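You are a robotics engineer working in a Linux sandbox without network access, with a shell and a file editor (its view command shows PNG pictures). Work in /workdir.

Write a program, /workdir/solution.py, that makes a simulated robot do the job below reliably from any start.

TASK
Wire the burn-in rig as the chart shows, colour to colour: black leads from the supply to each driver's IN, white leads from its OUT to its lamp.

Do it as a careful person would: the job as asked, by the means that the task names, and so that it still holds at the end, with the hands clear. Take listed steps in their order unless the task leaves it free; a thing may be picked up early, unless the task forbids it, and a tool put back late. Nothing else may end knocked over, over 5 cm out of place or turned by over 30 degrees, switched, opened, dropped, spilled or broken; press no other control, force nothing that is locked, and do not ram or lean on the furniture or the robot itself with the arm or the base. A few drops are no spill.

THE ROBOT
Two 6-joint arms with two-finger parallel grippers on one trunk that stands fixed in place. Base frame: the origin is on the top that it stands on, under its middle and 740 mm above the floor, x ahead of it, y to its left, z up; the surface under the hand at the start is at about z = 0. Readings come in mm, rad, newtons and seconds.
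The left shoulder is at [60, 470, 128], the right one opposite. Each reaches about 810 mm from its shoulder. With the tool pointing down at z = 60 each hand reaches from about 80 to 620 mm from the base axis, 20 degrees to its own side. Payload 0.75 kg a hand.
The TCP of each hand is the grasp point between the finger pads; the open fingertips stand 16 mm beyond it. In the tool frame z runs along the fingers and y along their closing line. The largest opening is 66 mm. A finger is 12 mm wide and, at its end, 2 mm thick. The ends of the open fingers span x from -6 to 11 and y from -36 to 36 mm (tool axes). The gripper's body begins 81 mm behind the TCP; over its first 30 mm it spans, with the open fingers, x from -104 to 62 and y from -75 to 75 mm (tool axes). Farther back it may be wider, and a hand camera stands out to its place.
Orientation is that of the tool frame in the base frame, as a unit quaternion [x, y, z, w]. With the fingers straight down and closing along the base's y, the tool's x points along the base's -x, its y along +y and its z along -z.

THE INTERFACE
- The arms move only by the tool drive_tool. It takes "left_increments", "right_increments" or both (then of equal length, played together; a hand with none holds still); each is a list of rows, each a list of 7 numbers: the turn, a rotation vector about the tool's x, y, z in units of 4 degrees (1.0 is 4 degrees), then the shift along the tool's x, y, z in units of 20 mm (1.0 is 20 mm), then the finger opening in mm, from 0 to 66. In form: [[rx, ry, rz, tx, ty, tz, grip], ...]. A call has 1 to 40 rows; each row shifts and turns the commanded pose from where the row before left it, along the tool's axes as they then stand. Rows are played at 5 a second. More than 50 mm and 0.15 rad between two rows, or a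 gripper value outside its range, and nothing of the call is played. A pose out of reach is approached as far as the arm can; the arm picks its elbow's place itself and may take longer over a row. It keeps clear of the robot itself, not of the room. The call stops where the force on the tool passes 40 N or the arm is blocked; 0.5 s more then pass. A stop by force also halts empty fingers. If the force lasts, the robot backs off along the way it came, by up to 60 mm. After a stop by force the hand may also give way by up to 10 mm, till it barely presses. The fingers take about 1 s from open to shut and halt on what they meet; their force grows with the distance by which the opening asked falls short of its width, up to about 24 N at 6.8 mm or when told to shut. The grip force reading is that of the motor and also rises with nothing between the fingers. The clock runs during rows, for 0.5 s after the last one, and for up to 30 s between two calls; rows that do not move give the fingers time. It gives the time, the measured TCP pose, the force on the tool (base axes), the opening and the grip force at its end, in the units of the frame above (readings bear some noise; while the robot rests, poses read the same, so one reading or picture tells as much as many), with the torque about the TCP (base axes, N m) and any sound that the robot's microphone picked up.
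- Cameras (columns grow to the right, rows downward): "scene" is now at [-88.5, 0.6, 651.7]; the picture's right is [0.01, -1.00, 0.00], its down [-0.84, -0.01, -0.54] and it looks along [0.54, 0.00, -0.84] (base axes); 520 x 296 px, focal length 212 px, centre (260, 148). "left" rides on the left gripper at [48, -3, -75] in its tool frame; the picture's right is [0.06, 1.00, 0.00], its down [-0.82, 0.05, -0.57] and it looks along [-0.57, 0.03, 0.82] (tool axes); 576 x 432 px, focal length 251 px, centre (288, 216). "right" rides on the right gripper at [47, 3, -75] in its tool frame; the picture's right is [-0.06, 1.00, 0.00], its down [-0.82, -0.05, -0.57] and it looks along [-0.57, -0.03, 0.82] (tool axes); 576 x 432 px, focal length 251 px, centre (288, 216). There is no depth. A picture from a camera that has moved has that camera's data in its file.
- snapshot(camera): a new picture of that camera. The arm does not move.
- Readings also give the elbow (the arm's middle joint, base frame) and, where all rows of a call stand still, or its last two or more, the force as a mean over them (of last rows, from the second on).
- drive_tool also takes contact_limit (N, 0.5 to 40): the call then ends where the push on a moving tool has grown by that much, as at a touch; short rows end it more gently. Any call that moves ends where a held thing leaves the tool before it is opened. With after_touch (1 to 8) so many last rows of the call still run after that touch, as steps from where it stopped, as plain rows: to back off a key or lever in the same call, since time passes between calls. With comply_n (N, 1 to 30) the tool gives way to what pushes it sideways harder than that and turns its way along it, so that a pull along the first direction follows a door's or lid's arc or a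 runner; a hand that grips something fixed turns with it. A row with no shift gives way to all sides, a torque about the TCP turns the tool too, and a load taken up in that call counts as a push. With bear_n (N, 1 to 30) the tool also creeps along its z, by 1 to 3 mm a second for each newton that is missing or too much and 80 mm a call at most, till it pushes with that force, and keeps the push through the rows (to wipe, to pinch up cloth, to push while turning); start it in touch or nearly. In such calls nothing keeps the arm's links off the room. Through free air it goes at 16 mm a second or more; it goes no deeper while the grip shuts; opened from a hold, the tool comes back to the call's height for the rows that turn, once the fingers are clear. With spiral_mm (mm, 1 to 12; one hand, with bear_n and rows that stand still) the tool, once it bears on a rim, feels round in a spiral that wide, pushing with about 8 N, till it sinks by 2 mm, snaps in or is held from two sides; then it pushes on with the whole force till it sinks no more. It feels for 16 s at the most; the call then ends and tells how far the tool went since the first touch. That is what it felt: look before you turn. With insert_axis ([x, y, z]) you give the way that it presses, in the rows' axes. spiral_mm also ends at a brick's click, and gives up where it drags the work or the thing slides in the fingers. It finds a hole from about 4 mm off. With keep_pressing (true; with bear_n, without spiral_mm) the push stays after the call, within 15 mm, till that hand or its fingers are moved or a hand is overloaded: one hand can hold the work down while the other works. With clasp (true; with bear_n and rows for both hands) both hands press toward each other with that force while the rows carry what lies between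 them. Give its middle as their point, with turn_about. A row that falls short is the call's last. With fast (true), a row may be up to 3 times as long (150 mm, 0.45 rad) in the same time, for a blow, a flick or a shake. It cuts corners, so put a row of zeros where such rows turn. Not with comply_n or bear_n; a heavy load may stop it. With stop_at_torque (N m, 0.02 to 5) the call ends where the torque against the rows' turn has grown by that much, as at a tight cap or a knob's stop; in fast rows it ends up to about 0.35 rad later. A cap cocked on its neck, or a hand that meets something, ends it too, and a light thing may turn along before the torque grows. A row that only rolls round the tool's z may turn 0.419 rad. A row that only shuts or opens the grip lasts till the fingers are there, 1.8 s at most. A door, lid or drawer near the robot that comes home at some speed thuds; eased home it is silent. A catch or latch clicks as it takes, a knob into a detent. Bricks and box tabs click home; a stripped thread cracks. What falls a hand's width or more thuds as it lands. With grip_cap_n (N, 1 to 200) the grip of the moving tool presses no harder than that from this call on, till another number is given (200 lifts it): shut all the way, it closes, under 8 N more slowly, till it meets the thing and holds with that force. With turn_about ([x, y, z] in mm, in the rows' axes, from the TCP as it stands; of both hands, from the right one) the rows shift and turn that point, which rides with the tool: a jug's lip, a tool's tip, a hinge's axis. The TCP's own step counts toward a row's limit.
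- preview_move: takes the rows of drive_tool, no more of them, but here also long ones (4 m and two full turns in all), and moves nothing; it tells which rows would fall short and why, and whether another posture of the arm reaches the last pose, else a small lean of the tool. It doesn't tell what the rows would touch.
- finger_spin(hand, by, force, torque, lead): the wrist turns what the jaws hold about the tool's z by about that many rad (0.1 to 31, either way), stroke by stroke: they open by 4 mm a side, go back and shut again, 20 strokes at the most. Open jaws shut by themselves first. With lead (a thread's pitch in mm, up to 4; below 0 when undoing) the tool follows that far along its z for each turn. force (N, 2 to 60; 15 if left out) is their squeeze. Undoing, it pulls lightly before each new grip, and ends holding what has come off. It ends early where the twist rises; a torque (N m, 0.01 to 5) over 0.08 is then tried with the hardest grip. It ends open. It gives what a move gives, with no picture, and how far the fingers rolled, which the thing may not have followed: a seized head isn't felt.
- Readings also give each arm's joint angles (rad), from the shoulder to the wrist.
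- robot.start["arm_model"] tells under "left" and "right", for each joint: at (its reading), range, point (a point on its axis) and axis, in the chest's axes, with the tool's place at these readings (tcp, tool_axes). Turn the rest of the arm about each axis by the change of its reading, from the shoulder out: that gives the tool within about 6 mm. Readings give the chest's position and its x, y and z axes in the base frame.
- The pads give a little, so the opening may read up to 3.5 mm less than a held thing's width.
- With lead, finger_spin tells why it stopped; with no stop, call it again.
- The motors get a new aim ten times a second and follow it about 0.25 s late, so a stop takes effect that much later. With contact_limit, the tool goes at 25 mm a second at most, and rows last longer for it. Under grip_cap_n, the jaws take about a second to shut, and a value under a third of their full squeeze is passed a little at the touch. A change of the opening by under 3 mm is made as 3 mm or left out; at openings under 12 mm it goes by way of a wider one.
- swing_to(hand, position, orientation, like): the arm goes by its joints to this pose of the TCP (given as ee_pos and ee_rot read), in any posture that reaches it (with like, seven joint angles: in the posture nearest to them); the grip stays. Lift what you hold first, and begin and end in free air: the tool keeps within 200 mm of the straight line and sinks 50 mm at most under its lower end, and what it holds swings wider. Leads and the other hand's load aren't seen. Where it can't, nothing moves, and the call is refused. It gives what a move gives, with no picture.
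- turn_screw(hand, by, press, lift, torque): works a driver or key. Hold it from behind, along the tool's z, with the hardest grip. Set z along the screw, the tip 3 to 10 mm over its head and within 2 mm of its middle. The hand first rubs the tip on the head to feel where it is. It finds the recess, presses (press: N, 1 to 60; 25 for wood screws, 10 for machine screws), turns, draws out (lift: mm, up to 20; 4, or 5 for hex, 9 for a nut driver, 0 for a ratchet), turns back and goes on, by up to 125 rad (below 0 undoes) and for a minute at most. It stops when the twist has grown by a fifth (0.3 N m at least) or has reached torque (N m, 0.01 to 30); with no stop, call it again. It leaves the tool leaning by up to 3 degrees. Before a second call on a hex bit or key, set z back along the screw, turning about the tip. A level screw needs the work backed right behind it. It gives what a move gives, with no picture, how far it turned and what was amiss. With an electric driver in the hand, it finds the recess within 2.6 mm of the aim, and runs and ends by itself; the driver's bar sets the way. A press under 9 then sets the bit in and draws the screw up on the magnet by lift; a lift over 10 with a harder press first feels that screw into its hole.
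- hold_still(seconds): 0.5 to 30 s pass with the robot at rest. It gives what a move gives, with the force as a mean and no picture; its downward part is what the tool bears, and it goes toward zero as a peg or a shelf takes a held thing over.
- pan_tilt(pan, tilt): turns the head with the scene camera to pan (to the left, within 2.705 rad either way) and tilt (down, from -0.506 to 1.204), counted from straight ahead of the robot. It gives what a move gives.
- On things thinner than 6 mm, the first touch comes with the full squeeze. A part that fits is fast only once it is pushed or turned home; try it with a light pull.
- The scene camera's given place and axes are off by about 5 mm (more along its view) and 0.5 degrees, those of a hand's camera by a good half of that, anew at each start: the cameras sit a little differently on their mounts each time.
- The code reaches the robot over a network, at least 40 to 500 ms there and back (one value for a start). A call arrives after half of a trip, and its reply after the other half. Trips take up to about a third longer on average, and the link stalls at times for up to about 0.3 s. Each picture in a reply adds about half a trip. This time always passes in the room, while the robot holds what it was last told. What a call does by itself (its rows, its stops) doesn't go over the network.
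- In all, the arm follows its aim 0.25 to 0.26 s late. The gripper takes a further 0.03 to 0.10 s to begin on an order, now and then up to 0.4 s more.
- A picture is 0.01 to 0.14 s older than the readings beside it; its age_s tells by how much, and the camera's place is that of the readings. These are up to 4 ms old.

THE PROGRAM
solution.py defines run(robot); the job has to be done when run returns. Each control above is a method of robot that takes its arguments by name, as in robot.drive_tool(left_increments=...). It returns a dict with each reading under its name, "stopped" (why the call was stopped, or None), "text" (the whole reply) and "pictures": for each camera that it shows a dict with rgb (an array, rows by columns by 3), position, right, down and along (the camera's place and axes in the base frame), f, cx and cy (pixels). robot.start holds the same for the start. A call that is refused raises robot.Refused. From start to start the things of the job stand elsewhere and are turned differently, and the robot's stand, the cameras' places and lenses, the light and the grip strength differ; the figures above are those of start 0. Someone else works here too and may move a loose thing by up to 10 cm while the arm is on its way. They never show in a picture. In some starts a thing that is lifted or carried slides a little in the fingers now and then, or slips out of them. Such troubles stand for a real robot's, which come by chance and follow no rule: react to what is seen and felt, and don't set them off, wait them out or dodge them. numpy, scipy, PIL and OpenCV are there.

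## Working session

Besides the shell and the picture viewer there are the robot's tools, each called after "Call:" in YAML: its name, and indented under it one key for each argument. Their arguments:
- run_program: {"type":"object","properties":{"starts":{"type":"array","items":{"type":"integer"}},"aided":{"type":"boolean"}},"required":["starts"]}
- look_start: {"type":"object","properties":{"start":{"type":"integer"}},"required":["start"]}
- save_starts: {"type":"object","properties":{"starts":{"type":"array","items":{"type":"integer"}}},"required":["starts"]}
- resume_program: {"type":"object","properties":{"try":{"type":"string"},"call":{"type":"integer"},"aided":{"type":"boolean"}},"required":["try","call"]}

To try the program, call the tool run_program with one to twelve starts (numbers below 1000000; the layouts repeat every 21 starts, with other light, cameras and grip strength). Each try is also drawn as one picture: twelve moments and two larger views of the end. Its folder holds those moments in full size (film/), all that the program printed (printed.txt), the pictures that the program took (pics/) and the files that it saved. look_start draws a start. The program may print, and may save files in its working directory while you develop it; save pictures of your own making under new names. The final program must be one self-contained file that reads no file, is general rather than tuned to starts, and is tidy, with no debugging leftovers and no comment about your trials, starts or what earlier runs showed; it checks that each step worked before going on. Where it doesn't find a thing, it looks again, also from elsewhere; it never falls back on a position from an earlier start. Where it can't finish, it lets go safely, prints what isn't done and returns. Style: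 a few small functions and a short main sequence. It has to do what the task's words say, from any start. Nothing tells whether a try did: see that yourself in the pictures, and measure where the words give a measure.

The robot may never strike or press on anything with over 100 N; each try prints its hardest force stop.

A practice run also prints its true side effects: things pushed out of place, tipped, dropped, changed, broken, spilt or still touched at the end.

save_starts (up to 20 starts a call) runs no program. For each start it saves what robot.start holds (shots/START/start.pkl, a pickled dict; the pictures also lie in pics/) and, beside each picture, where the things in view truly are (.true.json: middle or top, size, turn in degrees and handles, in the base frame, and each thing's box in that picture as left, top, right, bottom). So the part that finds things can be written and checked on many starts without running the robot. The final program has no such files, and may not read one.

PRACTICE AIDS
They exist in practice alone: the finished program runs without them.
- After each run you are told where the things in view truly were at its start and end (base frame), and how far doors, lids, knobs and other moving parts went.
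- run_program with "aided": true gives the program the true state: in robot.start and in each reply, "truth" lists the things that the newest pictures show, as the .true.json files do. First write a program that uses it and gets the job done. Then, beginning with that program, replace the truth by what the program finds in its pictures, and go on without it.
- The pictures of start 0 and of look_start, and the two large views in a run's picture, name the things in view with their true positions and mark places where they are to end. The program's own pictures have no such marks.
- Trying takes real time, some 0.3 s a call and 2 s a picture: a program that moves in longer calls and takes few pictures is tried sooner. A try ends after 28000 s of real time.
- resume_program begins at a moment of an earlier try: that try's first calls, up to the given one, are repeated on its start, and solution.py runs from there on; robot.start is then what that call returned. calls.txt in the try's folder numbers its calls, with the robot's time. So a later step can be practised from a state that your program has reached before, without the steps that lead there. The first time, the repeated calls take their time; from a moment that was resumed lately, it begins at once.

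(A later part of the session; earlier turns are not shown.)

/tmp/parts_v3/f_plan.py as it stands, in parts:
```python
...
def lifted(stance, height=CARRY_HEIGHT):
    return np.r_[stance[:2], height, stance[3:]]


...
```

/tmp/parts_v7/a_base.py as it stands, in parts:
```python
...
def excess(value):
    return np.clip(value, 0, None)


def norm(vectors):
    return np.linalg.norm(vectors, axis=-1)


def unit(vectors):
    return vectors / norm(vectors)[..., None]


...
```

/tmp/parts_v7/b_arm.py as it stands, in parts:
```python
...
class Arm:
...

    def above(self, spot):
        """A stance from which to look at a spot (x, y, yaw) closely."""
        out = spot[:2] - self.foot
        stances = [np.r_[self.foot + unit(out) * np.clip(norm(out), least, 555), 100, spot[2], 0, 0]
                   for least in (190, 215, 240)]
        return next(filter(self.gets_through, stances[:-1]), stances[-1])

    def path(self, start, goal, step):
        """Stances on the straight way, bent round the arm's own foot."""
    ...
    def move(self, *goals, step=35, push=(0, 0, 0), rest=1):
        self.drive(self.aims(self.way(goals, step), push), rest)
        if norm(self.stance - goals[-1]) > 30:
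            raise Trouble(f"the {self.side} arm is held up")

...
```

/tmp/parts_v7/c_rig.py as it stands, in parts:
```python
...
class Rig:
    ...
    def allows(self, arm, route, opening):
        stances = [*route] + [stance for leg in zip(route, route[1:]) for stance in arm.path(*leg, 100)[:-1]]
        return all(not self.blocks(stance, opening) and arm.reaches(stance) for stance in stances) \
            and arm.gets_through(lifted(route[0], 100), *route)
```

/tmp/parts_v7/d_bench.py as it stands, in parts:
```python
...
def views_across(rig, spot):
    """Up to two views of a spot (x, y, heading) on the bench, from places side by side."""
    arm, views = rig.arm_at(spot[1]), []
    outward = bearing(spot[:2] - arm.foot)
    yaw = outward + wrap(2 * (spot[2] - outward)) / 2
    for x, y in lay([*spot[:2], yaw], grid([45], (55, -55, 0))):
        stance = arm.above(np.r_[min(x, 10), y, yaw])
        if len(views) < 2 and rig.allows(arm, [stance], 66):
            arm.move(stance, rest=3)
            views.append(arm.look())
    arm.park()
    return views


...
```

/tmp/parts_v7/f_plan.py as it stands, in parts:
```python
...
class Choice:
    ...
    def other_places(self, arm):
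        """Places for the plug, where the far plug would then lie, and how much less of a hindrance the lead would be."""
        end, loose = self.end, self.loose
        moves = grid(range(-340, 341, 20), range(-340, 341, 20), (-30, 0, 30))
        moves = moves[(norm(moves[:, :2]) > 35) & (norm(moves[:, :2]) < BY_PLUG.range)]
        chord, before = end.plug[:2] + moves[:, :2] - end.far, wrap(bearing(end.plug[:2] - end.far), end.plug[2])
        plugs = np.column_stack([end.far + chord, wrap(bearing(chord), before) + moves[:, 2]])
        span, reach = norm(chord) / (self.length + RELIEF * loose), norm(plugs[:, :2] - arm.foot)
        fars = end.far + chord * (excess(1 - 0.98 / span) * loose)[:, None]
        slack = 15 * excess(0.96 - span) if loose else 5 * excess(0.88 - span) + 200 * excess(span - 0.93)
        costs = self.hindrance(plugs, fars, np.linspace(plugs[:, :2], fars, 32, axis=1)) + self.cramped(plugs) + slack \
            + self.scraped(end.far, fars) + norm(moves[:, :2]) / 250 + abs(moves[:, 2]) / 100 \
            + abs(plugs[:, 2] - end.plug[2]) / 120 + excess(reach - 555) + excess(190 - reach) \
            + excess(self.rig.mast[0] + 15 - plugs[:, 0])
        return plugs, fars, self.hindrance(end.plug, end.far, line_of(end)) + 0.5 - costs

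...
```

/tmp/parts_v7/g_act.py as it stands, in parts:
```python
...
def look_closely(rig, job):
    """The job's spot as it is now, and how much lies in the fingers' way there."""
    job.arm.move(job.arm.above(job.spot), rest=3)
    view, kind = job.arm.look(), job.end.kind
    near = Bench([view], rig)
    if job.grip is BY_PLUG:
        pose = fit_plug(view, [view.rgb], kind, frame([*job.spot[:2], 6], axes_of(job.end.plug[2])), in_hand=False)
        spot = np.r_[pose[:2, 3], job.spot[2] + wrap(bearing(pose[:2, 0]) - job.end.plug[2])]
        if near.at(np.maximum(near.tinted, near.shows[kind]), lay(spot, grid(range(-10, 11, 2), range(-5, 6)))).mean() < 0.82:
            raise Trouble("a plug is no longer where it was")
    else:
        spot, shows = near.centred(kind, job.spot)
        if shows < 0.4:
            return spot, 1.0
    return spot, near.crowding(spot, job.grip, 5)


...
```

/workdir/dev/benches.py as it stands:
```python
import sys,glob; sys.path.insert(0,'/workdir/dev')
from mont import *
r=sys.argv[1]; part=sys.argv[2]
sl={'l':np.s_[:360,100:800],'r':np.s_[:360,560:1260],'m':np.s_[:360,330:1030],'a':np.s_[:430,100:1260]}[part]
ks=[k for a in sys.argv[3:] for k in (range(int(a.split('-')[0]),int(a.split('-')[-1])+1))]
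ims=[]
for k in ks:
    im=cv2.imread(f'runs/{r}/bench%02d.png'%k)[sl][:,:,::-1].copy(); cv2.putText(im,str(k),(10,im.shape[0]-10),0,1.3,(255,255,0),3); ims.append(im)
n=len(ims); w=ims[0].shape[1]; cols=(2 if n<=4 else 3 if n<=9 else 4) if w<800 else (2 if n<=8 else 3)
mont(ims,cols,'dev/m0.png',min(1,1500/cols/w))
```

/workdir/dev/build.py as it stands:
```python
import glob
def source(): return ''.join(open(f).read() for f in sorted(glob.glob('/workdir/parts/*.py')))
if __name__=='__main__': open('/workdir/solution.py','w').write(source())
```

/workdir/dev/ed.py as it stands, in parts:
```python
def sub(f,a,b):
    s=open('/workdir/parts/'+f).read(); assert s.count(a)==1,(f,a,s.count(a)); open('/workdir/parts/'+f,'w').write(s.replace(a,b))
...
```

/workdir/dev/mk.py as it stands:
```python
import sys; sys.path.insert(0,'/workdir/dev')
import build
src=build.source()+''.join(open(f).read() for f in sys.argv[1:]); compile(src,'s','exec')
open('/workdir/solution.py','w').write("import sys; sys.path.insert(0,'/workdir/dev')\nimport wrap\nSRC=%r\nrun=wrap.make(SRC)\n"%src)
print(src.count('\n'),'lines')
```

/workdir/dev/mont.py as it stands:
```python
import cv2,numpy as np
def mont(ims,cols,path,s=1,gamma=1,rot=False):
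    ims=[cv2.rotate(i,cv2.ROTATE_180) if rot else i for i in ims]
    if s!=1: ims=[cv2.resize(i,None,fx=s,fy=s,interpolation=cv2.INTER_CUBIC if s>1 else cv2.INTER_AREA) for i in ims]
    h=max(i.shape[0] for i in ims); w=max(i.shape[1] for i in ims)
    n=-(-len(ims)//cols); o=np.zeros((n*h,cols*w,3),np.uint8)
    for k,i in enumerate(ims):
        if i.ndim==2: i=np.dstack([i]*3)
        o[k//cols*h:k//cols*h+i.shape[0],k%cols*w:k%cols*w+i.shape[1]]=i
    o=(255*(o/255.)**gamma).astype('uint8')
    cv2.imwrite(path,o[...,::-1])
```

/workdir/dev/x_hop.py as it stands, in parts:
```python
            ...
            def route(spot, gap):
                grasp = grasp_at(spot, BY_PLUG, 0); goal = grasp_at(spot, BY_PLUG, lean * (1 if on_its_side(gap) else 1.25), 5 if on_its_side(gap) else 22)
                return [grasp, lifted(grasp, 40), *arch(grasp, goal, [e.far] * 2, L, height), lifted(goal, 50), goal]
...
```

```bash
cd /workdir && python3 - <<'E'
import sys; sys.path.insert(0,'dev')
from ed import *
sub('b_arm.py','''        """A stance from which to look at a spot (x, y, yaw) closely."""
        out = spot[:2] - self.foot
        stances = [np.r_[self.foot + unit(out) * np.clip(norm(out), least, 555), 100, spot[2], 0, 0]
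                   for least in (190, 215, 240)]
        return next(filter(self.gets_through, stances[:-1]), stances[-1])
''','''        """Stances within reach from which to look at a spot (x, y, yaw) closely."""
        out = spot[:2] - self.foot
        places = (self.foot + unit(out) * np.clip(norm(out), least, 555) for least in (190, 215, 240))
        return filter(self.gets_through, (np.r_[place, 100, spot[2], 0, 0] for place in places))
''') if 'def above' in open('parts/b_arm.py').read() else sub('a_base.py','xx','xx')
E
grep -n "def above" parts/*.py; cat dev/ed.py; sed -n "/== cycle 3 /,/== cycle 5 /p" runs/036_start61/fine.txt | cut -c1-200 | grep -v "sweep\|park"
```

```text
parts/b_arm.py:71:    def above(self, spot):
def sub(f,a,b):
    s=open('/workdir/parts/'+f).read(); assert s.count(a)==1,(f,a,s.count(a)); open('/workdir/parts/'+f,'w').write(s.replace(a,b))
def between(f,a,b,new):
    s=open('/workdir/parts/'+f).read(); i=s.index(a); j=s.index(b,i) if b else len(s); open('/workdir/parts/'+f,'w').write(s[:i]+new+s[j:])
== cycle 3 filled 0 t 235.0 call 145 real 157
  leads black 8 []
  leads white 8 []
     286.0 views_across l [-206.1  -26.9   96.7 -130.6   -0.5   -0.3] 65.7 [-1.6, 4.9, 0.0]  
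     288.6 views_across l [-290.    40.1   97.5 -130.4    0.3   -0.2] 65.7 [2.5, -10.8, -0.5]  
   height [-219.6   41.7] [-130.7  146.    49.6] -3.6
   height [-219.6   41.7] [-255.9  -42.   246.6] -1.9
  pile black [-255.9  -42. ] on black [-130.7  146. ]
  pile black [-255.9  -42. ] on white [-146.6  372.8]
  job l black plug [-255.9  -42.  -113.4] lean 0.0 -> shift [-315.  -120.2 -115.3    0. ]
     302.1 look_closely l [-256.8  -38.1   98.2 -113.6   -0.3   -0.7] 65.7 [-2.1, 10.6, -0.7]  
   close [-4.7  0.4 11.2] crowding 0.25
     303.8 take_hold l [-259.9  -39.8   88.  -102.2   -0.3    0. ] 24.5 [1.2, -1.6, 2.7]  
     305.5 take_hold l [-261.3  -39.9   34.6 -102.3    0.    -0.4] 24.5 [0.9, -1.4, 3.5]  
     306.6 take_hold l [-260.1  -38.8   34.2 -101.8   -0.3    0. ] 24.5 [2.6, -9.4, -2.7]  
     307.6 take_hold l [-261.1  -40.1   36.1 -102.6    0.    -0.4] 24.5 [-0.2, 1.4, -4.3]  
     309.7 take_hold l [-255.1  -42.7   25.5 -102.     1.     0.7] 25.0 [2.2, -3.7, 9.6]  
     310.8 take_hold l [-254.6  -42.6   25.5 -102.     1.     0.7] 24.7 [1.0, -0.9, 0.5]  
     313.0 take_hold l [-256.4  -43.9   29.9 -102.2    1.4    1.1] 0.0 [0.2, 1.1, 1.1]  
   held 0.0 off [ 3.8 -4.2 10.4 -0.1  1.4  1.1]
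  TROUBLE in check_hold : the left hand holds 0.0 mm and not 14
     315.1 stand_clear l [-255.7  -43.9   29.8 -102.     1.5    1. ] 23.9 [-1.3, 2.6, 0.6]  
     316.8 stand_clear l [-257.6  -44.1  101.3 -102.     1.1    0.7] 23.9 [0.1, -0.5, -5.8]  
     321.5 anchor l [-174.2  366.7  300.7   -0.1    0.6   -0.2] 66.1 [0.3, 0.4, 2.9]  
== cycle 4 filled 0 t 321.5 call 201 real 209
  leads black 8 []
  leads white 8 []
     372.3 views_across l [-203.1  -24.6   96.3 -123.5   -0.6   -0.4] 66.1 [-3.7, 9.4, -1.9]  
     374.9 views_across l [-295.7   32.8  100.2 -123.2   -0.     0.1] 66.1 [1.8, -10.9, -0.4]  
   height [-224.4   40.5] [-269.4 -121.2  272.8] nan
   height [-224.4   40.5] [-253.4  -33.1  258. ] nan
  pile black [-269.4 -121.2] on black [-253.4  -33.1]
  pile black [-253.4  -33.1] on white [-146.8  372.6]
  job l black plug [-135.8   28.3  -91.5] lean 0.0 -> shift [-196.1   -9.8  -79.2    0. ]
     386.3 look_closely l [-134.7   28.    93.5  -91.6   -0.5   -0.1] 66.1 [-4.0, 8.4, -0.2]  
   close [ 0.3 -0.3  0.8] crowding 0.00
     388.2 take_hold l [-134.2   29.8   85.   -90.5    0.1    0. ] 23.8 [5.3, -10.0, 0.6]  
     389.9 take_hold l [-135.    31.5   31.2  -91.    -0.1   -0.1] 23.8 [1.3, -1.9, 3.5]  
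     391.0 take_hold l [-135.7   32.3   31.   -91.    -0.6   -0.1] 23.8 [-1.3, 1.3, -5.1]  
     392.0 take_hold l [-135.7   29.9   32.3  -90.5    0.2   -0. ] 23.8 [1.1, -2.8, -3.7]  
     393.1 take_hold l [-134.8   30.9   32.4  -90.9   -0.2    0.1] 23.8 [2.0, -2.9, -4.2]  
     394.2 take_hold l [-136.1   31.5   33.1  -90.5   -0.3   -0.2] 23.8 [0.8, 0.1, -5.8]  
     395.2 take_hold l [-135.    29.7   34.5  -90.9    0.2    0.1] 23.8 [-3.1, 2.9, -1.7]  
     397.3 take_hold l [-134.9   28.8   18.9  -90.6    0.1    0. ] 23.8 [1.3, -1.7, 3.8]  
     398.4 take_hold l [-135.8   28.7   18.8  -90.6    0.1    0. ] 23.8 [0.1, 0.1, -1.1]  
     400.4 take_hold l [-135.7   28.5   19.1  -90.6    0.2    0.1] 13.0 [0.3, -0.3, -0.2]  
   held 13.0 off [-0.2 -1.4  2.1  0.2  0.2  0.1]
     404.1 do l [-197.4  -12.    21.1  -79.2    0.2    0. ] 13.0 [0.9, -2.4, 3.7]  
     406.4 let_go l [-197.4  -11.3   21.   -79.2    0.1    0. ] 23.9 [0.7, -1.5, 1.1]  
     408.3 let_go l [-201.1  -12.7  104.7  -79.1   -0.3    0. ] 23.9 [-0.4, -0.2, -5.0]  
     412.6 anchor l [-177.2  370.1  304.6   -0.     1.    -0.5] 65.5 [0.3, -0.2, 2.9]  
== cycle 5 filled 0 t 412.6 call 261 real 262
```

```bash
cd /workdir && python3 - <<'E'
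import sys; sys.path.insert(0,'dev')
from ed import *
sub('d_bench.py','''        stance = arm.above(np.r_[min(x, 10), y, yaw])
        if len(views) < 2 and rig.allows(arm, [stance], 66):
''','''        stance = next(arm.above(np.r_[min(x, 10), y, yaw]), None) if len(views) < 2 else None
        if stance is not None and rig.allows(arm, [stance], 66):
''')
sub('g_act.py','''    job.arm.move(job.arm.above(job.spot), rest=3)
''','''    job.arm.move(next(job.arm.above(job.spot), lifted(job.route[0], 100)), rest=3)
''')
sub('f_plan.py','''        slack = 15 * excess(0.96 - span) if loose else 5 * excess(0.88 - span) + 200 * excess(span - 0.93)
''','''        slack = 15 * excess(0.96 - span) + 100 * excess(0.9 - span) if loose \\
            else 5 * excess(0.88 - span) + 200 * excess(span - 0.93)
''')
E
python3 dev/opt.py 036_start53 10 11 -n 5; python3 dev/benches.py 036_start53 a 1-6
```

```text
cycle 10
    7.9 [-115. -501.  257.] r white plug shift [-155. -461.]
    8.6 [ -22. -143.   79.] r white cable shift [-102.  -83.]
   10.9 [-115. -501.  257.] r white cable shift [-155. -461.]
   17.0 [-191.  -27.  100.] r black plug shift [-191.   13.]
   17.0 [-136. -336.  283.] r black plug shift [-176. -336.]
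cycle 11
   14.4 [ -19. -110.   96.] r white cable shift [-59. -90.]
   15.8 [-191.  -28.  100.] r black plug shift [-191.   12.]
   17.0 [-136. -336.  284.] r black plug shift [-176. -336.]
   17.0 [-133. -440.  244.] r white plug shift [ -93. -440.]
   17.3 [-191.  -28.  100.] r black cable shift [-191.   12.]
```

View /workdir/dev/m0.png

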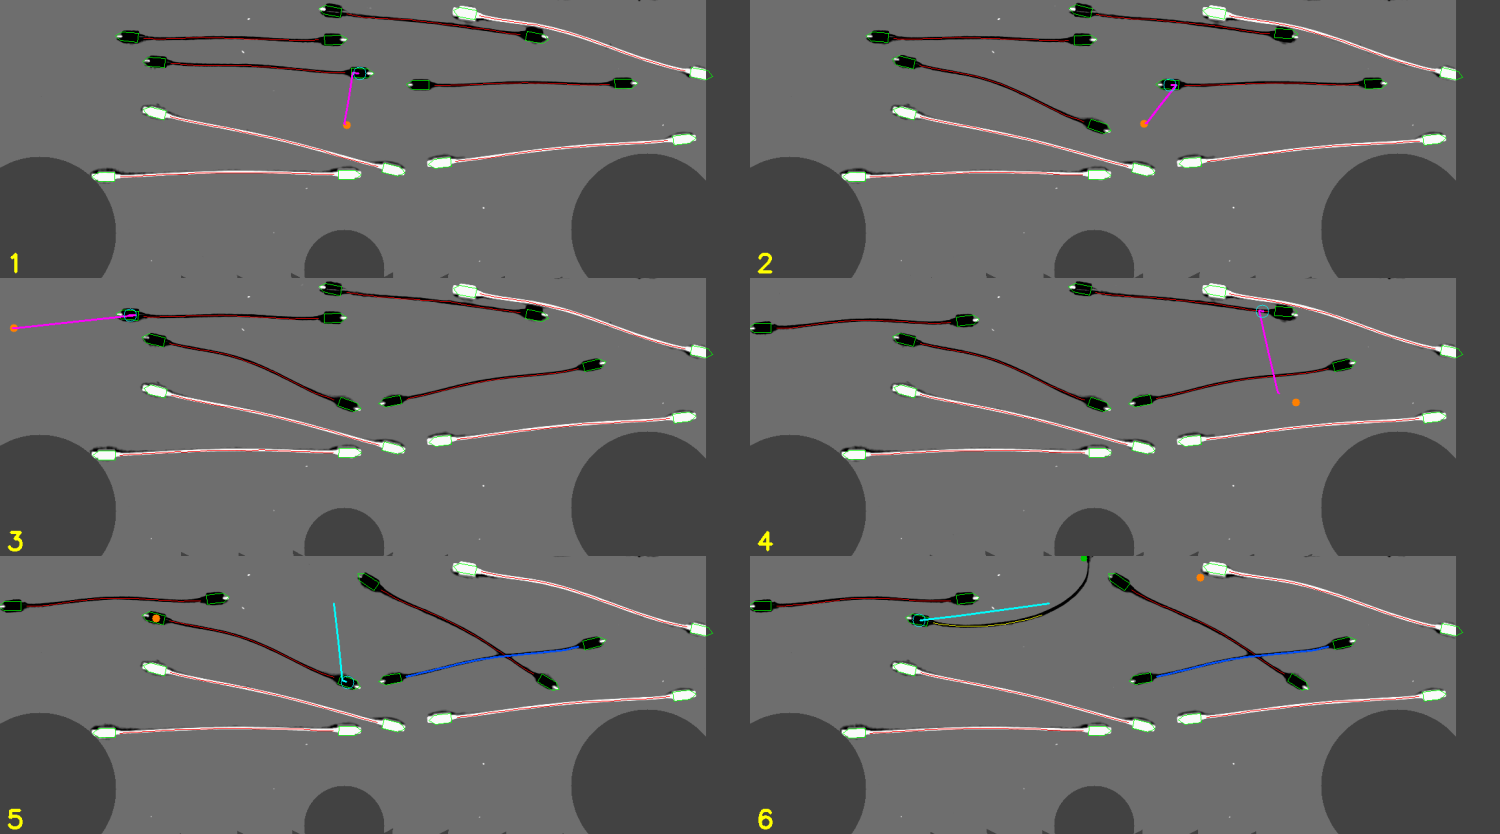

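View /workdir/start0/pics/000_scene.png

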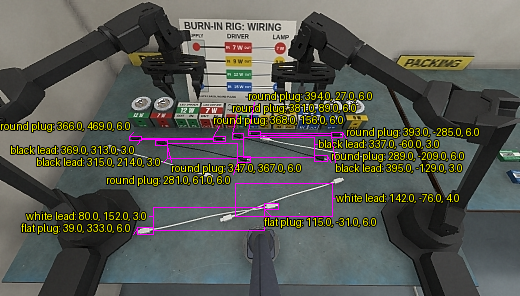

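```bash
cd /workdir && ls runs | tail -15; ls runs/036_start53 | grep -v "^v0\|^bench"; ls runs/036_start53/film; ls runs/036_start53/pics | head
```

```text
035_start23
035_start37
035_start8
036_start39
036_start42
036_start45
036_start46
036_start47
036_start48
036_start49
036_start53
036_start56
036_start58
036_start61
036_start65
calls.txt
detail.txt
film
film.png
fine.txt
log.pkl
pics
printed.txt
solution.py
00_0s.png
01_73s.png
02_164s.png
03_321s.png
04_625s.png
05_857s.png
06_1303s.png
07_1783s.png
08_2318s.png
09_2709s.png
10_3167s.png
11_3548s.png
000_left.json
000_left.png
000_right.json
000_right.png
000_scene.json
000_scene.png
009_scene.json
009_scene.png
011_left.json
011_left.png
```

```bash
cd /workdir && python3 -c "
import cv2,numpy as np
ims=[]
for r in ['036_start53','036_start39','036_start46','036_start61']:
    im=cv2.imread(f'runs/{r}/pics/009_scene.png'); ims.append(cv2.resize(im[0:150,130:400],None,fx=3,fy=3,interpolation=cv2.INTER_CUBIC))
cv2.imwrite('dev/m1.png',np.vstack([np.hstack(ims[:2]),np.hstack(ims[2:])]))
"
```

```text
(no output)
```

View /workdir/dev/m1.png

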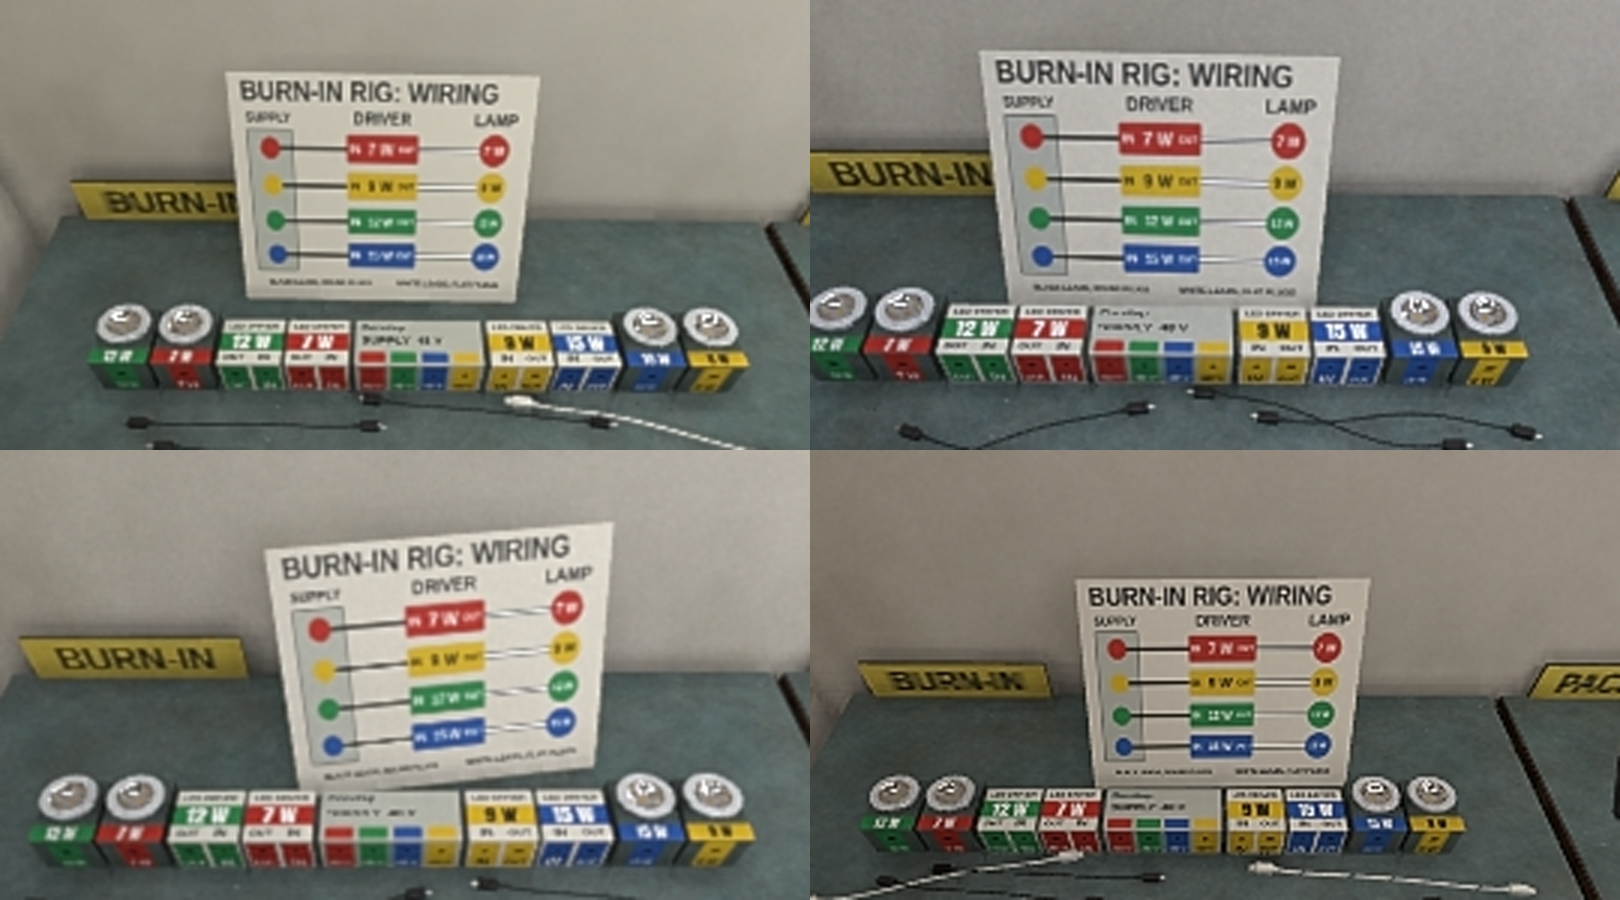

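```bash
cd /workdir && rm -rf /tmp/parts_v8 && cp -r parts /tmp/parts_v8 && python3 dev/mk.py
```

```text
1228 lines
```

Call:
run_program:
  starts: [64,50,51,52,54,55,57,59,74,67,63,60]

```text
start 64: the program ran to its end; ended at 2926 s after 1657 calls; force stops 0; side effects: none; picture: runs/037_start64/film.png
truly, at the start (base frame, mm): black lead middle [404.0, 172.0, 3.0]; round plug middle [402.0, 328.0, 6.0], turned 0.0 degrees; round plug middle [402.0, 16.0, 6.0], turned 180.0 degrees; black lead middle [272.0, -103.0, 3.0]; round plug middle [286.0, 52.0, 6.0], turned -6.0 degrees; round plug middle [255.0, -259.0, 6.0], turned 174.0 degrees; black lead middle [380.0, 333.0, 3.0]; round plug middle [372.0, 489.0, 6.0], turned 2.0 degrees; round plug middle [385.0, 176.0, 6.0], turned -178.0 degrees; black lead middle [359.0, -64.0, 3.0]; round plug middle [335.0, 91.0, 6.0], turned 8.0 degrees; round plug middle [380.0, -218.0, 6.0], turned -172.0 degrees; white lead middle [233.0, 300.0, 3.0]; flat plug middle [273.0, 482.0, 6.0], turned -13.0 degrees; flat plug middle [190.0, 119.0, 6.0], turned 167.0 degrees; white lead middle [189.0, -208.0, 3.0]
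truly, at the end (base frame, mm): black lead middle [324.0, 147.0, 19.0]; black lead middle [323.0, -44.0, 20.0]; round plug middle [407.0, -13.0, 36.0], turned -90.0 degrees; round plug middle [407.0, -67.0, 36.0], turned -90.0 degrees; black lead middle [337.0, 164.0, 25.0]; round plug middle [407.0, 257.0, 36.0], turned -90.0 degrees; round plug middle [407.0, 71.0, 36.0], turned -90.0 degrees; black lead middle [337.0, -65.0, 27.0]; round plug middle [407.0, 29.0, 36.0], turned -89.0 degrees; round plug middle [407.0, -157.0, 36.0], turned -90.0 degrees; white lead middle [314.0, 376.0, 18.0]; flat plug middle [407.0, 453.0, 36.0], turned -90.0 degrees; flat plug middle [406.0, 299.0, 35.0], turned -90.0 degrees; white lead middle [309.0, -235.0, 20.0]; flat plug middle [407.0, -199.0, 36.0], turned -90.0 degrees; flat plug middle [407.0, -269.0, 36.0], turned -90.0 degrees
Looking again: the plug does not go into the red driver's socket for the white lead
All eight leads are plugged in.

start 50: the program ran to its end; ended at 2130 s after 1458 calls; force stops 0; side effects: none; picture: runs/037_start50/film.png
truly, at the start (base frame, mm): black lead middle [385.0, 254.0, 3.0]; round plug middle [387.0, 410.0, 6.0], turned -1.0 degrees; round plug middle [381.0, 98.0, 6.0], turned 179.0 degrees; black lead middle [185.0, -62.0, 3.0]; round plug middle [151.0, 91.0, 6.0], turned 12.0 degrees; round plug middle [216.0, -215.0, 6.0], turned -168.0 degrees; black lead middle [342.0, 321.0, 3.0]; round plug middle [357.0, 477.0, 6.0], turned -6.0 degrees; round plug middle [325.0, 166.0, 6.0], turned 174.0 degrees; black lead middle [326.0, -76.0, 3.0]; round plug middle [343.0, 80.0, 6.0], turned -6.0 degrees; round plug middle [305.0, -231.0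, 6.0], turned 173.0 degrees; white lead middle [302.0, 270.0, 3.0]; flat plug middle [314.0, 455.0, 6.0], turned -4.0 degrees; flat plug middle [287.0, 84.0, 6.0], turned 176.0 degrees; white lead middle [248.0, -251.0, 3.0]
truly, at the end (base frame, mm): black lead middle [323.0, 137.0, 20.0]; round plug middle [407.0, 167.0, 35.0], turned -90.0 degrees; black lead middle [322.0, -37.0, 23.0]; round plug middle [407.0, -13.0, 36.0], turned -89.0 degrees; round plug middle [407.0, -67.0, 36.0], turned -90.0 degrees; black lead middle [338.0, 164.0, 21.0]; round plug middle [407.0, 257.0, 36.0], turned -90.0 degrees; round plug middle [407.0, 71.0, 35.0], turned -90.0 degrees; black lead middle [338.0, -64.0, 24.0]; round plug middle [407.0, 29.0, 36.0], turned -90.0 degrees; round plug middle [407.0, -157.0, 36.0], turned -90.0 degrees; white lead middle [315.0, 289.0, 17.0]; flat plug middle [407.0, 369.0, 36.0], turned -90.0 degrees; flat plug middle [407.0, 209.0, 35.0], turned -90.0 degrees; white lead middle [309.0, -233.0, 18.0]; flat plug middle [407.0, -199.0, 36.0], turned -90.0 degrees
All eight leads are plugged in.

start 51: the program ran to its end; ended at 2581 s after 1477 calls; force stops 0; side effects: none; picture: runs/037_start51/film.png
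truly, at the start (base frame, mm): black lead middle [394.0, 320.0, 3.0]; round plug middle [405.0, 476.0, 6.0], turned -5.0 degrees; round plug middle [380.0, 165.0, 6.0], turned 175.0 degrees; black lead middle [335.0, -198.0, 4.0]; round plug middle [388.0, -57.0, 6.0], turned -1.0 degrees; round plug middle [268.0, -335.0, 6.0], turned 168.0 degrees; black lead middle [279.0, 228.0, 3.0]; round plug middle [255.0, 383.0, 6.0], turned 10.0 degrees; round plug middle [299.0, 73.0, 6.0], turned -172.0 degrees; black lead middle [336.0, -94.0, 3.0]; round plug middle [355.0, 58.0, 6.0], turned -20.0 degrees; round plug middle [353.0, -248.0, 7.0], turned -170.0 degrees; white lead middle [147.0, 197.0, 3.0]; flat plug middle [184.0, 379.0, 6.0], turned -12.0 degrees; flat plug middle [106.0, 15.0, 6.0], turned 168.0 degrees; white lead middle [289.0, -242.0, 3.0]
truly, at the end (base frame, mm): black lead middle [324.0, 147.0, 19.0]; round plug middle [407.0, 167.0, 36.0], turned -90.0 degrees; round plug middle [407.0, 113.0, 36.0], turned -90.0 degrees; black lead middle [342.0, -66.0, 18.0]; round plug middle [407.0, 29.0, 36.0], turned -90.0 degrees; round plug middle [407.0, -157.0, 36.0], turned -90.0 degrees; black lead middle [337.0, 164.0, 26.0]; round plug middle [407.0, 257.0, 36.0], turned -90.0 degrees; round plug middle [407.0, 71.0, 36.0], turned -90.0 degrees; black lead middle [328.0, -33.0, 26.0]; round plug middle [407.0, -67.0, 36.0], turned -90.0 degrees; round plug middle [407.0, -13.0, 36.0], turned -90.0 degrees; white lead middle [314.0, 289.0, 20.0]; flat plug middle [407.0, 369.0, 36.0], turned -90.0 degrees; flat plug middle [407.0, 209.0, 35.0], turned -90.0 degrees; white lead middle [309.0, -235.0, 19.0]
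All eight leads are plugged in.

start 52: the program ran to its end; ended at 5423 s after 3860 calls; force stops 0; side effects: none; picture: runs/037_start52/film.png
truly, at the start (base frame, mm): black lead middle [280.0, 234.0, 3.0]; round plug middle [268.0, 390.0, 6.0], turned 4.0 degrees; round plug middle [289.0, 78.0, 6.0], turned -176.0 degrees; black lead middle [248.0, -141.0, 4.0]; round plug middle [284.0, 10.0, 6.0], turned -6.0 degrees; round plug middle [213.0, -291.0, 6.0], turned 180.0 degrees; black lead middle [353.0, 246.0, 3.0]; round plug middle [336.0, 402.0, 6.0], turned 6.0 degrees; round plug middle [366.0, 91.0, 6.0], turned -174.0 degrees; black lead middle [306.0, -162.0, 3.0]; round plug middle [322.0, -7.0, 6.0], turned -7.0 degrees; round plug middle [287.0, -317.0, 6.0], turned 173.0 degrees; white lead middle [325.0, 369.0, 3.0]; flat plug middle [268.0, 546.0, 6.0], turned 17.0 degrees; flat plug middle [379.0, 191.0, 6.0], turned -163.0 degrees; white lead middle [129.0, -65.0, 3.0]
truly, at the end (base frame, mm): black lead middle [326.0, 156.0, 20.0]; round plug middle [407.0, 167.0, 35.0], turned -92.0 degrees; round plug middle [407.0, 112.0, 36.0], turned -87.0 degrees; black lead middle [322.0, -45.0, 25.0]; round plug middle [407.0, -13.0, 36.0], turned -90.0 degrees; round plug middle [407.0, -67.0, 36.0], turned -90.0 degrees; black lead middle [338.0, 167.0, 21.0]; round plug middle [407.0, 71.0, 36.0], turned -91.0 degrees; round plug middle [407.0, 256.0, 36.0], turned -87.0 degrees; black lead middle [338.0, -64.0, 24.0]; round plug middle [407.0, 29.0, 36.0], turned -89.0 degrees; round plug middle [407.0, -157.0, 36.0], turned -90.0 degrees; white lead middle [320.0, 307.0, 25.0]; flat plug middle [406.0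, 369.0, 36.0], turned 91.0 degrees; flat plug middle [406.0, 210.0, 36.0], turned 86.0 degrees; white lead middle [308.0, -235.0, 19.0]
Looking again: the left hand holds 16.8 mm and not 14
Looking again: the left hand holds 15.7 mm and not 14
Looking again: no lead can be taken hold of
All eight leads are plugged in.

start 54: the program ran to its end; ended at 2397 s after 1583 calls; force stops 0; side effects: none; picture: runs/037_start54/film.png
truly, at the start (base frame, mm): black lead middle [400.0, 157.0, 3.0]; round plug middle [388.0, 313.0, 6.0], turned 4.0 degrees; round plug middle [412.0, 1.0, 6.0], turned -176.0 degrees; black lead middle [323.0, -89.0, 3.0]; round plug middle [274.0, 59.0, 6.0], turned 15.0 degrees; round plug middle [374.0, -237.0, 6.0], turned -163.0 degrees; black lead middle [399.0, 305.0, 3.0]; round plug middle [384.0, 461.0, 6.0], turned 5.0 degrees; round plug middle [412.0, 150.0, 6.0], turned -175.0 degrees; black lead middle [324.0, -209.0, 5.0]; round plug middle [356.0, -57.0, 6.0], turned -6.0 degrees; round plug middle [279.0, -358.0, 6.0], turned 168.0 degrees; white lead middle [183.0, 333.0, 3.0]; flat plug middle [200.0, 518.0, 6.0], turned -6.0 degrees; flat plug middle [163.0, 148.0, 6.0], turned 174.0 degrees; white lead middle [161.0, -113.0, 3.0]
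truly, at the end (base frame, mm): black lead middle [337.0, 163.0, 24.0]; round plug middle [407.0, 257.0, 35.0], turned -90.0 degrees; round plug middle [407.0, 71.0, 35.0], turned -90.0 degrees; black lead middle [337.0, -64.0, 25.0]; round plug middle [407.0, 29.0, 36.0], turned -90.0 degrees; round plug middle [407.0, -157.0, 36.0], turned -90.0 degrees; black lead middle [324.0, 147.0, 18.0]; round plug middle [407.0, 167.0, 36.0], turned -90.0 degrees; round plug middle [407.0, 113.0, 36.0], turned -90.0 degrees; black lead middle [322.0, -46.0, 24.0]; round plug middle [407.0, -13.0, 36.0], turned -90.0 degrees; round plug middle [407.0, -67.0, 36.0], turned -90.0 degrees; white lead middle [313.0, 376.0, 19.0]; flat plug middle [407.0, 453.0, 36.0], turned -90.0 degrees; flat plug middle [406.0, 299.0, 36.0], turned -90.0 degrees; white lead middle [309.0, -234.0, 19.0]
All eight leads are plugged in.

start 55: the program ran to its end; ended at 2736 s after 1499 calls; force stops 0; side effects: none; picture: runs/037_start55/film.png
truly, at the start (base frame, mm): black lead middle [283.0, 294.0, 3.0]; round plug middle [271.0, 450.0, 6.0], turned 4.0 degrees; round plug middle [292.0, 138.0, 6.0], turned -176.0 degrees; black lead middle [247.0, -88.0, 3.0]; round plug middle [273.0, 66.0, 6.0], turned -10.0 degrees; round plug middle [218.0, -241.0, 6.0], turned 170.0 degrees; black lead middle [387.0, 167.0, 3.0]; round plug middle [362.0, 321.0, 6.0], turned 9.0 degrees; round plug middle [410.0, 12.0, 6.0], turned -171.0 degrees; black lead middle [326.0, -209.0, 3.0]; round plug middle [352.0, -55.0, 6.0], turned -10.0 degrees; round plug middle [298.0, -363.0, 6.0], turned 170.0 degrees; white lead middle [160.0, 242.0, 3.0]; flat plug middle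 [199.0, 424.0, 6.0], turned -13.0 degrees; flat plug middle [117.0, 61.0, 6.0], turned 167.0 degrees; white lead middle [122.0, -62.0, 4.0]
truly, at the end (base frame, mm): black lead middle [337.0, 164.0, 27.0]; round plug middle [407.0, 71.0, 35.0], turned -90.0 degrees; black lead middle [323.0, -44.0, 23.0]; round plug middle [407.0, -13.0, 36.0], turned -90.0 degrees; round plug middle [407.0, -67.0, 36.0], turned -90.0 degrees; black lead middle [329.0, 146.0, 22.0]; black lead middle [338.0, -64.0, 23.0]; round plug middle [407.0, 29.0, 36.0], turned -90.0 degrees; white lead middle [314.0, 289.0, 21.0]; flat plug middle [407.0, 209.0, 35.0], turned -90.0 degrees; white lead middle [332.0, -231.0, 22.0]; flat plug middle [407.0, -109.0, 36.0], turned -90.0 degrees; flat plug middle [407.0, -353.0, 36.0], turned -90.0 degrees; white lead middle [313.0, 375.0, 17.0]; white lead middle [309.0, -234.0, 19.0]
All eight leads are plugged in.

start 57: the program ran to its end; ended at 2921 s after 1752 calls; force stops 0; side effects: none; picture: runs/037_start57/film.png
truly, at the start (base frame, mm): black lead middle [290.0, 240.0, 3.0]; round plug middle [292.0, 397.0, 6.0], turned -1.0 degrees; round plug middle [285.0, 84.0, 6.0], turned 179.0 degrees; black lead middle [329.0, -77.0, 3.0]; round plug middle [368.0, 75.0, 6.0], turned -15.0 degrees; round plug middle [289.0, -227.0, 6.0], turned 165.0 degrees; black lead middle [399.0, 318.0, 3.0]; round plug middle [409.0, 474.0, 6.0], turned -4.0 degrees; round plug middle [386.0, 162.0, 6.0], turned 176.0 degrees; black lead middle [370.0, -200.0, 3.0]; round plug middle [384.0, -45.0, 6.0], turned -6.0 degrees; round plug middle [353.0, -355.0, 6.0], turned 174.0 degrees; white lead middle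 [163.0, 146.0, 3.0]; flat plug middle [189.0, 328.0, 6.0], turned -22.0 degrees; flat plug middle [173.0, -39.0, 6.0], turned -171.0 degrees; white lead middle [129.0, -120.0, 3.0]
truly, at the end (base frame, mm): black lead middle [323.0, 146.0, 22.0]; round plug middle [407.0, 167.0, 36.0], turned -90.0 degrees; black lead middle [337.0, -64.0, 26.0]; round plug middle [407.0, 29.0, 36.0], turned -90.0 degrees; round plug middle [407.0, -157.0, 36.0], turned -90.0 degrees; black lead middle [338.0, 164.0, 21.0]; round plug middle [407.0, 71.0, 36.0], turned -90.0 degrees; round plug middle [407.0, 257.0, 36.0], turned -90.0 degrees; black lead middle [324.0, -49.0, 20.0]; round plug middle [407.0, -13.0, 36.0], turned -90.0 degrees; round plug middle [407.0, -67.0, 36.0], turned -89.0 degrees; white lead middle [314.0, 376.0, 18.0]; flat plug middle [407.0, 453.0, 36.0], turned -90.0 degrees; flat plug middle [407.0, 299.0, 35.0], turned -90.0 degrees; white lead middle [329.0, -231.0, 25.0]; flat plug middle [407.0, -109.0, 36.0], turned -90.0 degrees
All eight leads are plugged in.

start 59: the program ran to its end; ended at 2335 s after 1563 calls; force stops 1, the hardest at 40 N; side effects: none; picture: runs/037_start59/film.png
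truly, at the start (base frame, mm): black lead middle [280.0, 137.0, 3.0]; round plug middle [266.0, 293.0, 6.0], turned 5.0 degrees; round plug middle [293.0, -18.0, 6.0], turned -175.0 degrees; black lead middle [326.0, -335.0, 3.0]; round plug middle [369.0, -185.0, 6.0], turned -16.0 degrees; round plug middle [281.0, -485.0, 6.0], turned 164.0 degrees; black lead middle [391.0, 126.0, 3.0]; round plug middle [383.0, 282.0, 6.0], turned 3.0 degrees; round plug middle [397.0, -31.0, 6.0], turned -178.0 degrees; black lead middle [389.0, -278.0, 3.0]; round plug middle [410.0, -124.0, 6.0], turned -8.0 degrees; round plug middle [365.0, -433.0, 6.0], turned 172.0 degrees; white lead middle [141.0, 120.0, 3.0]; flat plug middle [164.0, 304.0, 6.0], turned -8.0 degrees; flat plug middle [114.0, -65.0, 6.0], turned 172.0 degrees; white lead middle [219.0, -369.0, 3.0]
truly, at the end (base frame, mm): black lead middle [323.0, 44.0, 19.0]; round plug middle [407.0, 67.0, 35.0], turned -90.0 degrees; round plug middle [407.0, 13.0, 36.0], turned -90.0 degrees; black lead middle [324.0, -147.0, 19.0]; round plug middle [407.0, -113.0, 36.0], turned -90.0 degrees; round plug middle [407.0, -167.0, 36.0], turned -89.0 degrees; black lead middle [336.0, 64.0, 27.0]; round plug middle [407.0, -29.0, 36.0], turned -95.0 degrees; black lead middle [337.0, -165.0, 26.0]; round plug middle [407.0, -71.0, 36.0], turned -89.0 degrees; white lead middle [314.0, 278.0, 16.0]; flat plug middle [407.0, 199.0, 35.0], turned -90.0 degrees; white lead middle [329.0, -331.0, 26.0]; flat plug middle [406.0, -453.0, 36.0], turned -91.0 degrees; white lead middle [314.0, 189.0, 17.0]; flat plug middle [406.0, 269.0, 35.0], turned -90.0 degrees
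Looking again: the left arm did not get there: stopped in row 3 (left hand): the force on the tool passed its limit at 40 N (the readings are from after the stop); the commanded pose is now the measured one
All eight leads are plugged in.

start 74: the program ran to its end; ended at 3050 s after 1821 calls; force stops 0; side effects: none; picture: runs/037_start74/film.png
truly, at the start (base frame, mm): black lead middle [359.0, 172.0, 3.0]; round plug middle [359.0, 328.0, 6.0], turned -1.0 degrees; round plug middle [356.0, 15.0, 6.0], turned 179.0 degrees; black lead middle [289.0, -278.0, 3.0]; round plug middle [287.0, -122.0, 6.0], turned 0.0 degrees; round plug middle [289.0, -434.0, 6.0], turned -180.0 degrees; black lead middle [315.0, 129.0, 3.0]; round plug middle [322.0, 285.0, 6.0], turned -3.0 degrees; round plug middle [305.0, -27.0, 6.0], turned 177.0 degrees; black lead middle [383.0, -141.0, 3.0]; round plug middle [400.0, 14.0, 6.0], turned -6.0 degrees; round plug middle [363.0, -296.0, 6.0], turned 171.0 degrees; white lead middle [149.0, 179.0, 3.0]; flat plug middle [145.0, 365.0, 6.0], turned 1.0 degrees; flat plug middle [150.0, -7.0, 6.0], turned -179.0 degrees; white lead middle [187.0, -339.0, 3.0]
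truly, at the end (base frame, mm): black lead middle [337.0, 64.0, 26.0]; round plug middle [406.0, 157.0, 36.0], turned -90.0 degrees; round plug middle [407.0, -29.0, 36.0], turned -90.0 degrees; black lead middle [323.0, -144.0, 22.0]; round plug middle [407.0, -113.0, 36.0], turned -90.0 degrees; round plug middle [407.0, -167.0, 36.0], turned -90.0 degrees; black lead middle [324.0, 47.0, 19.0]; round plug middle [407.0, 67.0, 36.0], turned -90.0 degrees; round plug middle [407.0, 13.0, 36.0], turned -90.0 degrees; black lead middle [336.0, -165.0, 24.0]; round plug middle [407.0, -257.0, 36.0], turned -90.0 degrees; round plug middle [407.0, -71.0, 36.0], turned -90.0 degrees; white lead middle [313.0, 275.0, 17.0]; flat plug middle [406.0, 353.0, 35.0], turned -89.0 degrees; flat plug middle [407.0, 199.0, 35.0], turned -90.0 degrees; white lead middle [330.0, -331.0, 26.0]
All eight leads are plugged in.

start 67: the program ran to its end; ended at 2644 s after 1579 calls; force stops 0; side effects: none; picture: runs/037_start67/film.png
truly, at the start (base frame, mm): black lead middle [291.0, 121.0, 3.0]; round plug middle [255.0, 273.0, 6.0], turned 13.0 degrees; round plug middle [325.0, -31.0, 6.0], turned -167.0 degrees; black lead middle [227.0, -232.0, 3.0]; round plug middle [224.0, -76.0, 6.0], turned 0.0 degrees; round plug middle [226.0, -388.0, 6.0], turned -180.0 degrees; black lead middle [310.0, 281.0, 3.0]; round plug middle [311.0, 438.0, 6.0], turned -1.0 degrees; round plug middle [308.0, 125.0, 6.0], turned 179.0 degrees; black lead middle [321.0, -276.0, 3.0]; round plug middle [340.0, -121.0, 6.0], turned -8.0 degrees; round plug middle [299.0, -431.0, 6.0], turned 172.0 degrees; white lead middle [185.0, 305.0, 3.0]; flat plug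 middle [208.0, 490.0, 6.0], turned -8.0 degrees; flat plug middle [159.0, 121.0, 6.0], turned 172.0 degrees; white lead middle [271.0, -338.0, 3.0]
truly, at the end (base frame, mm): black lead middle [287.0, 114.0, 26.0]; round plug middle [357.0, 207.0, 36.0], turned -90.0 degrees; round plug middle [357.0, 21.0, 36.0], turned -90.0 degrees; black lead middle [288.0, -114.0, 23.0]; round plug middle [357.0, -21.0, 36.0], turned -90.0 degrees; round plug middle [357.0, -207.0, 36.0], turned -90.0 degrees; black lead middle [274.0, 97.0, 19.0]; round plug middle [357.0, 117.0, 36.0], turned -90.0 degrees; round plug middle [357.0, 63.0, 36.0], turned -90.0 degrees; black lead middle [273.0, -97.0, 22.0]; round plug middle [357.0, -63.0, 36.0], turned -90.0 degrees; round plug middle [357.0, -117.0, 36.0], turned -90.0 degrees; white lead middle [265.0, 240.0, 18.0]; flat plug middle [357.0, 319.0, 36.0], turned -90.0 degrees; white lead middle [281.0, -280.0, 20.0]; flat plug middle [357.0, -159.0, 36.0], turned -90.0 degrees
All eight leads are plugged in.

start 63: the program ran to its end; ended at 2848 s after 1716 calls; force stops 0; side effects: none; picture: runs/037_start63/film.png
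truly, at the start (base frame, mm): black lead middle [368.0, 313.0, 3.0]; round plug middle [366.0, 469.0, 6.0], turned 0.0 degrees; round plug middle [368.0, 156.0, 6.0], turned -180.0 degrees; black lead middle [337.0, -60.0, 3.0]; round plug middle [381.0, 89.0, 6.0], turned -17.0 degrees; round plug middle [289.0, -209.0, 6.0], turned 163.0 degrees; black lead middle [315.0, 214.0, 3.0]; round plug middle [347.0, 367.0, 6.0], turned -12.0 degrees; round plug middle [281.0, 61.0, 6.0], turned 168.0 degrees; black lead middle [395.0, -129.0, 3.0]; round plug middle [394.0, 27.0, 6.0], turned 0.0 degrees; round plug middle [393.0, -285.0, 6.0], turned 180.0 degrees; white lead middle [80.0, 152.0, 3.0]; flat plug middle [39.0, 333.0, 6.0], turned 12.0 degrees; flat plug middle [115.0, -31.0, 6.0], turned -167.0 degrees; white lead middle [142.0, -76.0, 4.0]
truly, at the end (base frame, mm): black lead middle [337.0, 164.0, 22.0]; round plug middle [407.0, 71.0, 35.0], turned -90.0 degrees; black lead middle [337.0, -64.0, 27.0]; round plug middle [407.0, 29.0, 37.0], turned -89.0 degrees; black lead middle [323.0, 144.0, 22.0]; black lead middle [323.0, -45.0, 21.0]; round plug middle [407.0, -13.0, 36.0], turned -90.0 degrees; round plug middle [407.0, -67.0, 36.0], turned -90.0 degrees; white lead middle [314.0, 290.0, 19.0]; flat plug middle [407.0, 209.0, 36.0], turned -90.0 degrees; white lead middle [308.0, -235.0, 18.0]; white lead middle [314.0, 376.0, 17.0]; white lead middle [331.0, -231.0, 23.0]; flat plug middle [407.0, -110.0, 36.0], turned -89.0 degrees; flat plug middle [407.0, -353.0, 36.0], turned -90.0 degrees
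All eight leads are plugged in.

start 60: the program ran to its end; ended at 2458 s after 1602 calls; force stops 0; side effects: none; picture: runs/037_start60/film.png
truly, at the start (base frame, mm): black lead middle [334.0, 228.0, 3.0]; round plug middle [290.0, 377.0, 6.0], turned 7.0 degrees; round plug middle [377.0, 79.0, 6.0], turned -169.0 degrees; black lead middle [365.0, -235.0, 4.0]; round plug middle [364.0, -81.0, 6.0], turned -8.0 degrees; round plug middle [346.0, -387.0, 6.0], turned 162.0 degrees; black lead middle [306.0, 197.0, 4.0]; round plug middle [338.0, 349.0, 6.0], turned -19.0 degrees; round plug middle [290.0, 42.0, 6.0], turned 175.0 degrees; black lead middle [361.0, -151.0, 3.0]; round plug middle [401.0, -2.0, 6.0], turned -5.0 degrees; round plug middle [326.0, -301.0, 6.0], turned -180.0 degrees; white lead middle [187.0, 317.0, 3.0]; flat plug middle [185.0, 503.0, 6.0], turned 0.0 degrees; flat plug middle [185.0, 131.0, 6.0], turned 180.0 degrees; white lead middle [215.0, -254.0, 3.0]
truly, at the end (base frame, mm): black lead middle [324.0, 146.0, 19.0]; round plug middle [407.0, 167.0, 36.0], turned -90.0 degrees; round plug middle [407.0, 113.0, 36.0], turned -90.0 degrees; black lead middle [323.0, -46.0, 24.0]; round plug middle [407.0, -13.0, 36.0], turned -90.0 degrees; round plug middle [407.0, -67.0, 36.0], turned -90.0 degrees; black lead middle [336.0, 165.0, 25.0]; round plug middle [407.0, 71.0, 36.0], turned -91.0 degrees; round plug middle [407.0, 257.0, 36.0], turned -90.0 degrees; black lead middle [336.0, -65.0, 25.0]; round plug middle [407.0, 29.0, 36.0], turned -91.0 degrees; round plug middle [407.0, -157.0, 36.0], turned 36.0 degrees; white lead middle [315.0, 288.0, 18.0]; flat plug middle [407.0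, 369.0, 36.0], turned -90.0 degrees; flat plug middle [407.0, 209.0, 35.0], turned -90.0 degrees; white lead middle [331.0, -230.0, 23.0]
All eight leads are plugged in.
```

```bash
cd /workdir; python3 dev/s.py 037; python3 dev/benches.py 037_start52 l 1-30
```

```text
037_start50 c20 f15  p B B B B p B B p p B B W W W W W W W W 
      20:inspected 16; end real 1422 cpu 157
037_start51 c22 f15  p B B p B B p B B p B B W W W W p W W p W W 
      22:inspected 16; end real 1539 cpu 160
037_start52 c59 f15  B B B B p p p B p! s B p! p p p p p s?s?p p p p p p B B W W W W W W p p p p s W p p W ! p p p W W p p p p p p p p p p W p W 
      9:the left hand holds 16.8 mm and not 14; 12:the left hand holds 15.7 mm and not 14; 23:inspected 6; 35:heard pop do; 35:inspected 13; 38:heard pop do; 38:inspected 13; 41:no lead can be taken hold of; 42:heard pop, pop do; 42:inspected 12; 43:inspected 12; 55:inspected 14; 59:inspected 16; end real 2982 cpu 309
037_start54 c24 f15  p p B B B B p p s B B B B W W p W W p W W p W W 
      24:inspected 16; end real 1622 cpu 185
037_start55 c20 f15  p p p B B B B B B B B W W W W W W p W W 
      20:inspected 16; end real 1611 cpu 159
037_start57 c25 f15  p B B(5) B B B p p p p p s p B(7) B B W W W W p W W W W 
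      25:inspected 16; end real 1722 cpu 189
037_start59 c24 f15  p p p p p B B p B B p B B B B(5)! B W W W W W W W W 
      15:the left arm did not get there: stopped in row 3 (left hand): the force on ; 24:inspected 16; end real 1609 cpu 187
037_start60 c23 f15  p p B B B B p p B B B B W W p W W p W W p W W 
      23:inspected 16; end real 1584 cpu 175
037_start63 c24 f15  p p B B B B p p p p B B B B W W W W W W p p W W 
      24:inspected 16; end real 1701 cpu 184
037_start64 c26 f15  p p p p p p s B B B B p B B B B W Wxx! W W W W W p W W 
      18:the plug does not go into the red driver's socket for the white lead; 26:inspected 16; end real 1778 cpu 199
037_start67 c25 f15  p B B B B p p p B B B B W W p W W p W p W p p W(-5) W 
      25:inspected 16; end real 1625 cpu 171
037_start74 c28 f15  p p p p B B B B p p p s p B B B B W W W W p p W(-7) W W s W 
      28:inspected 16; end real 1796 cpu 199
```

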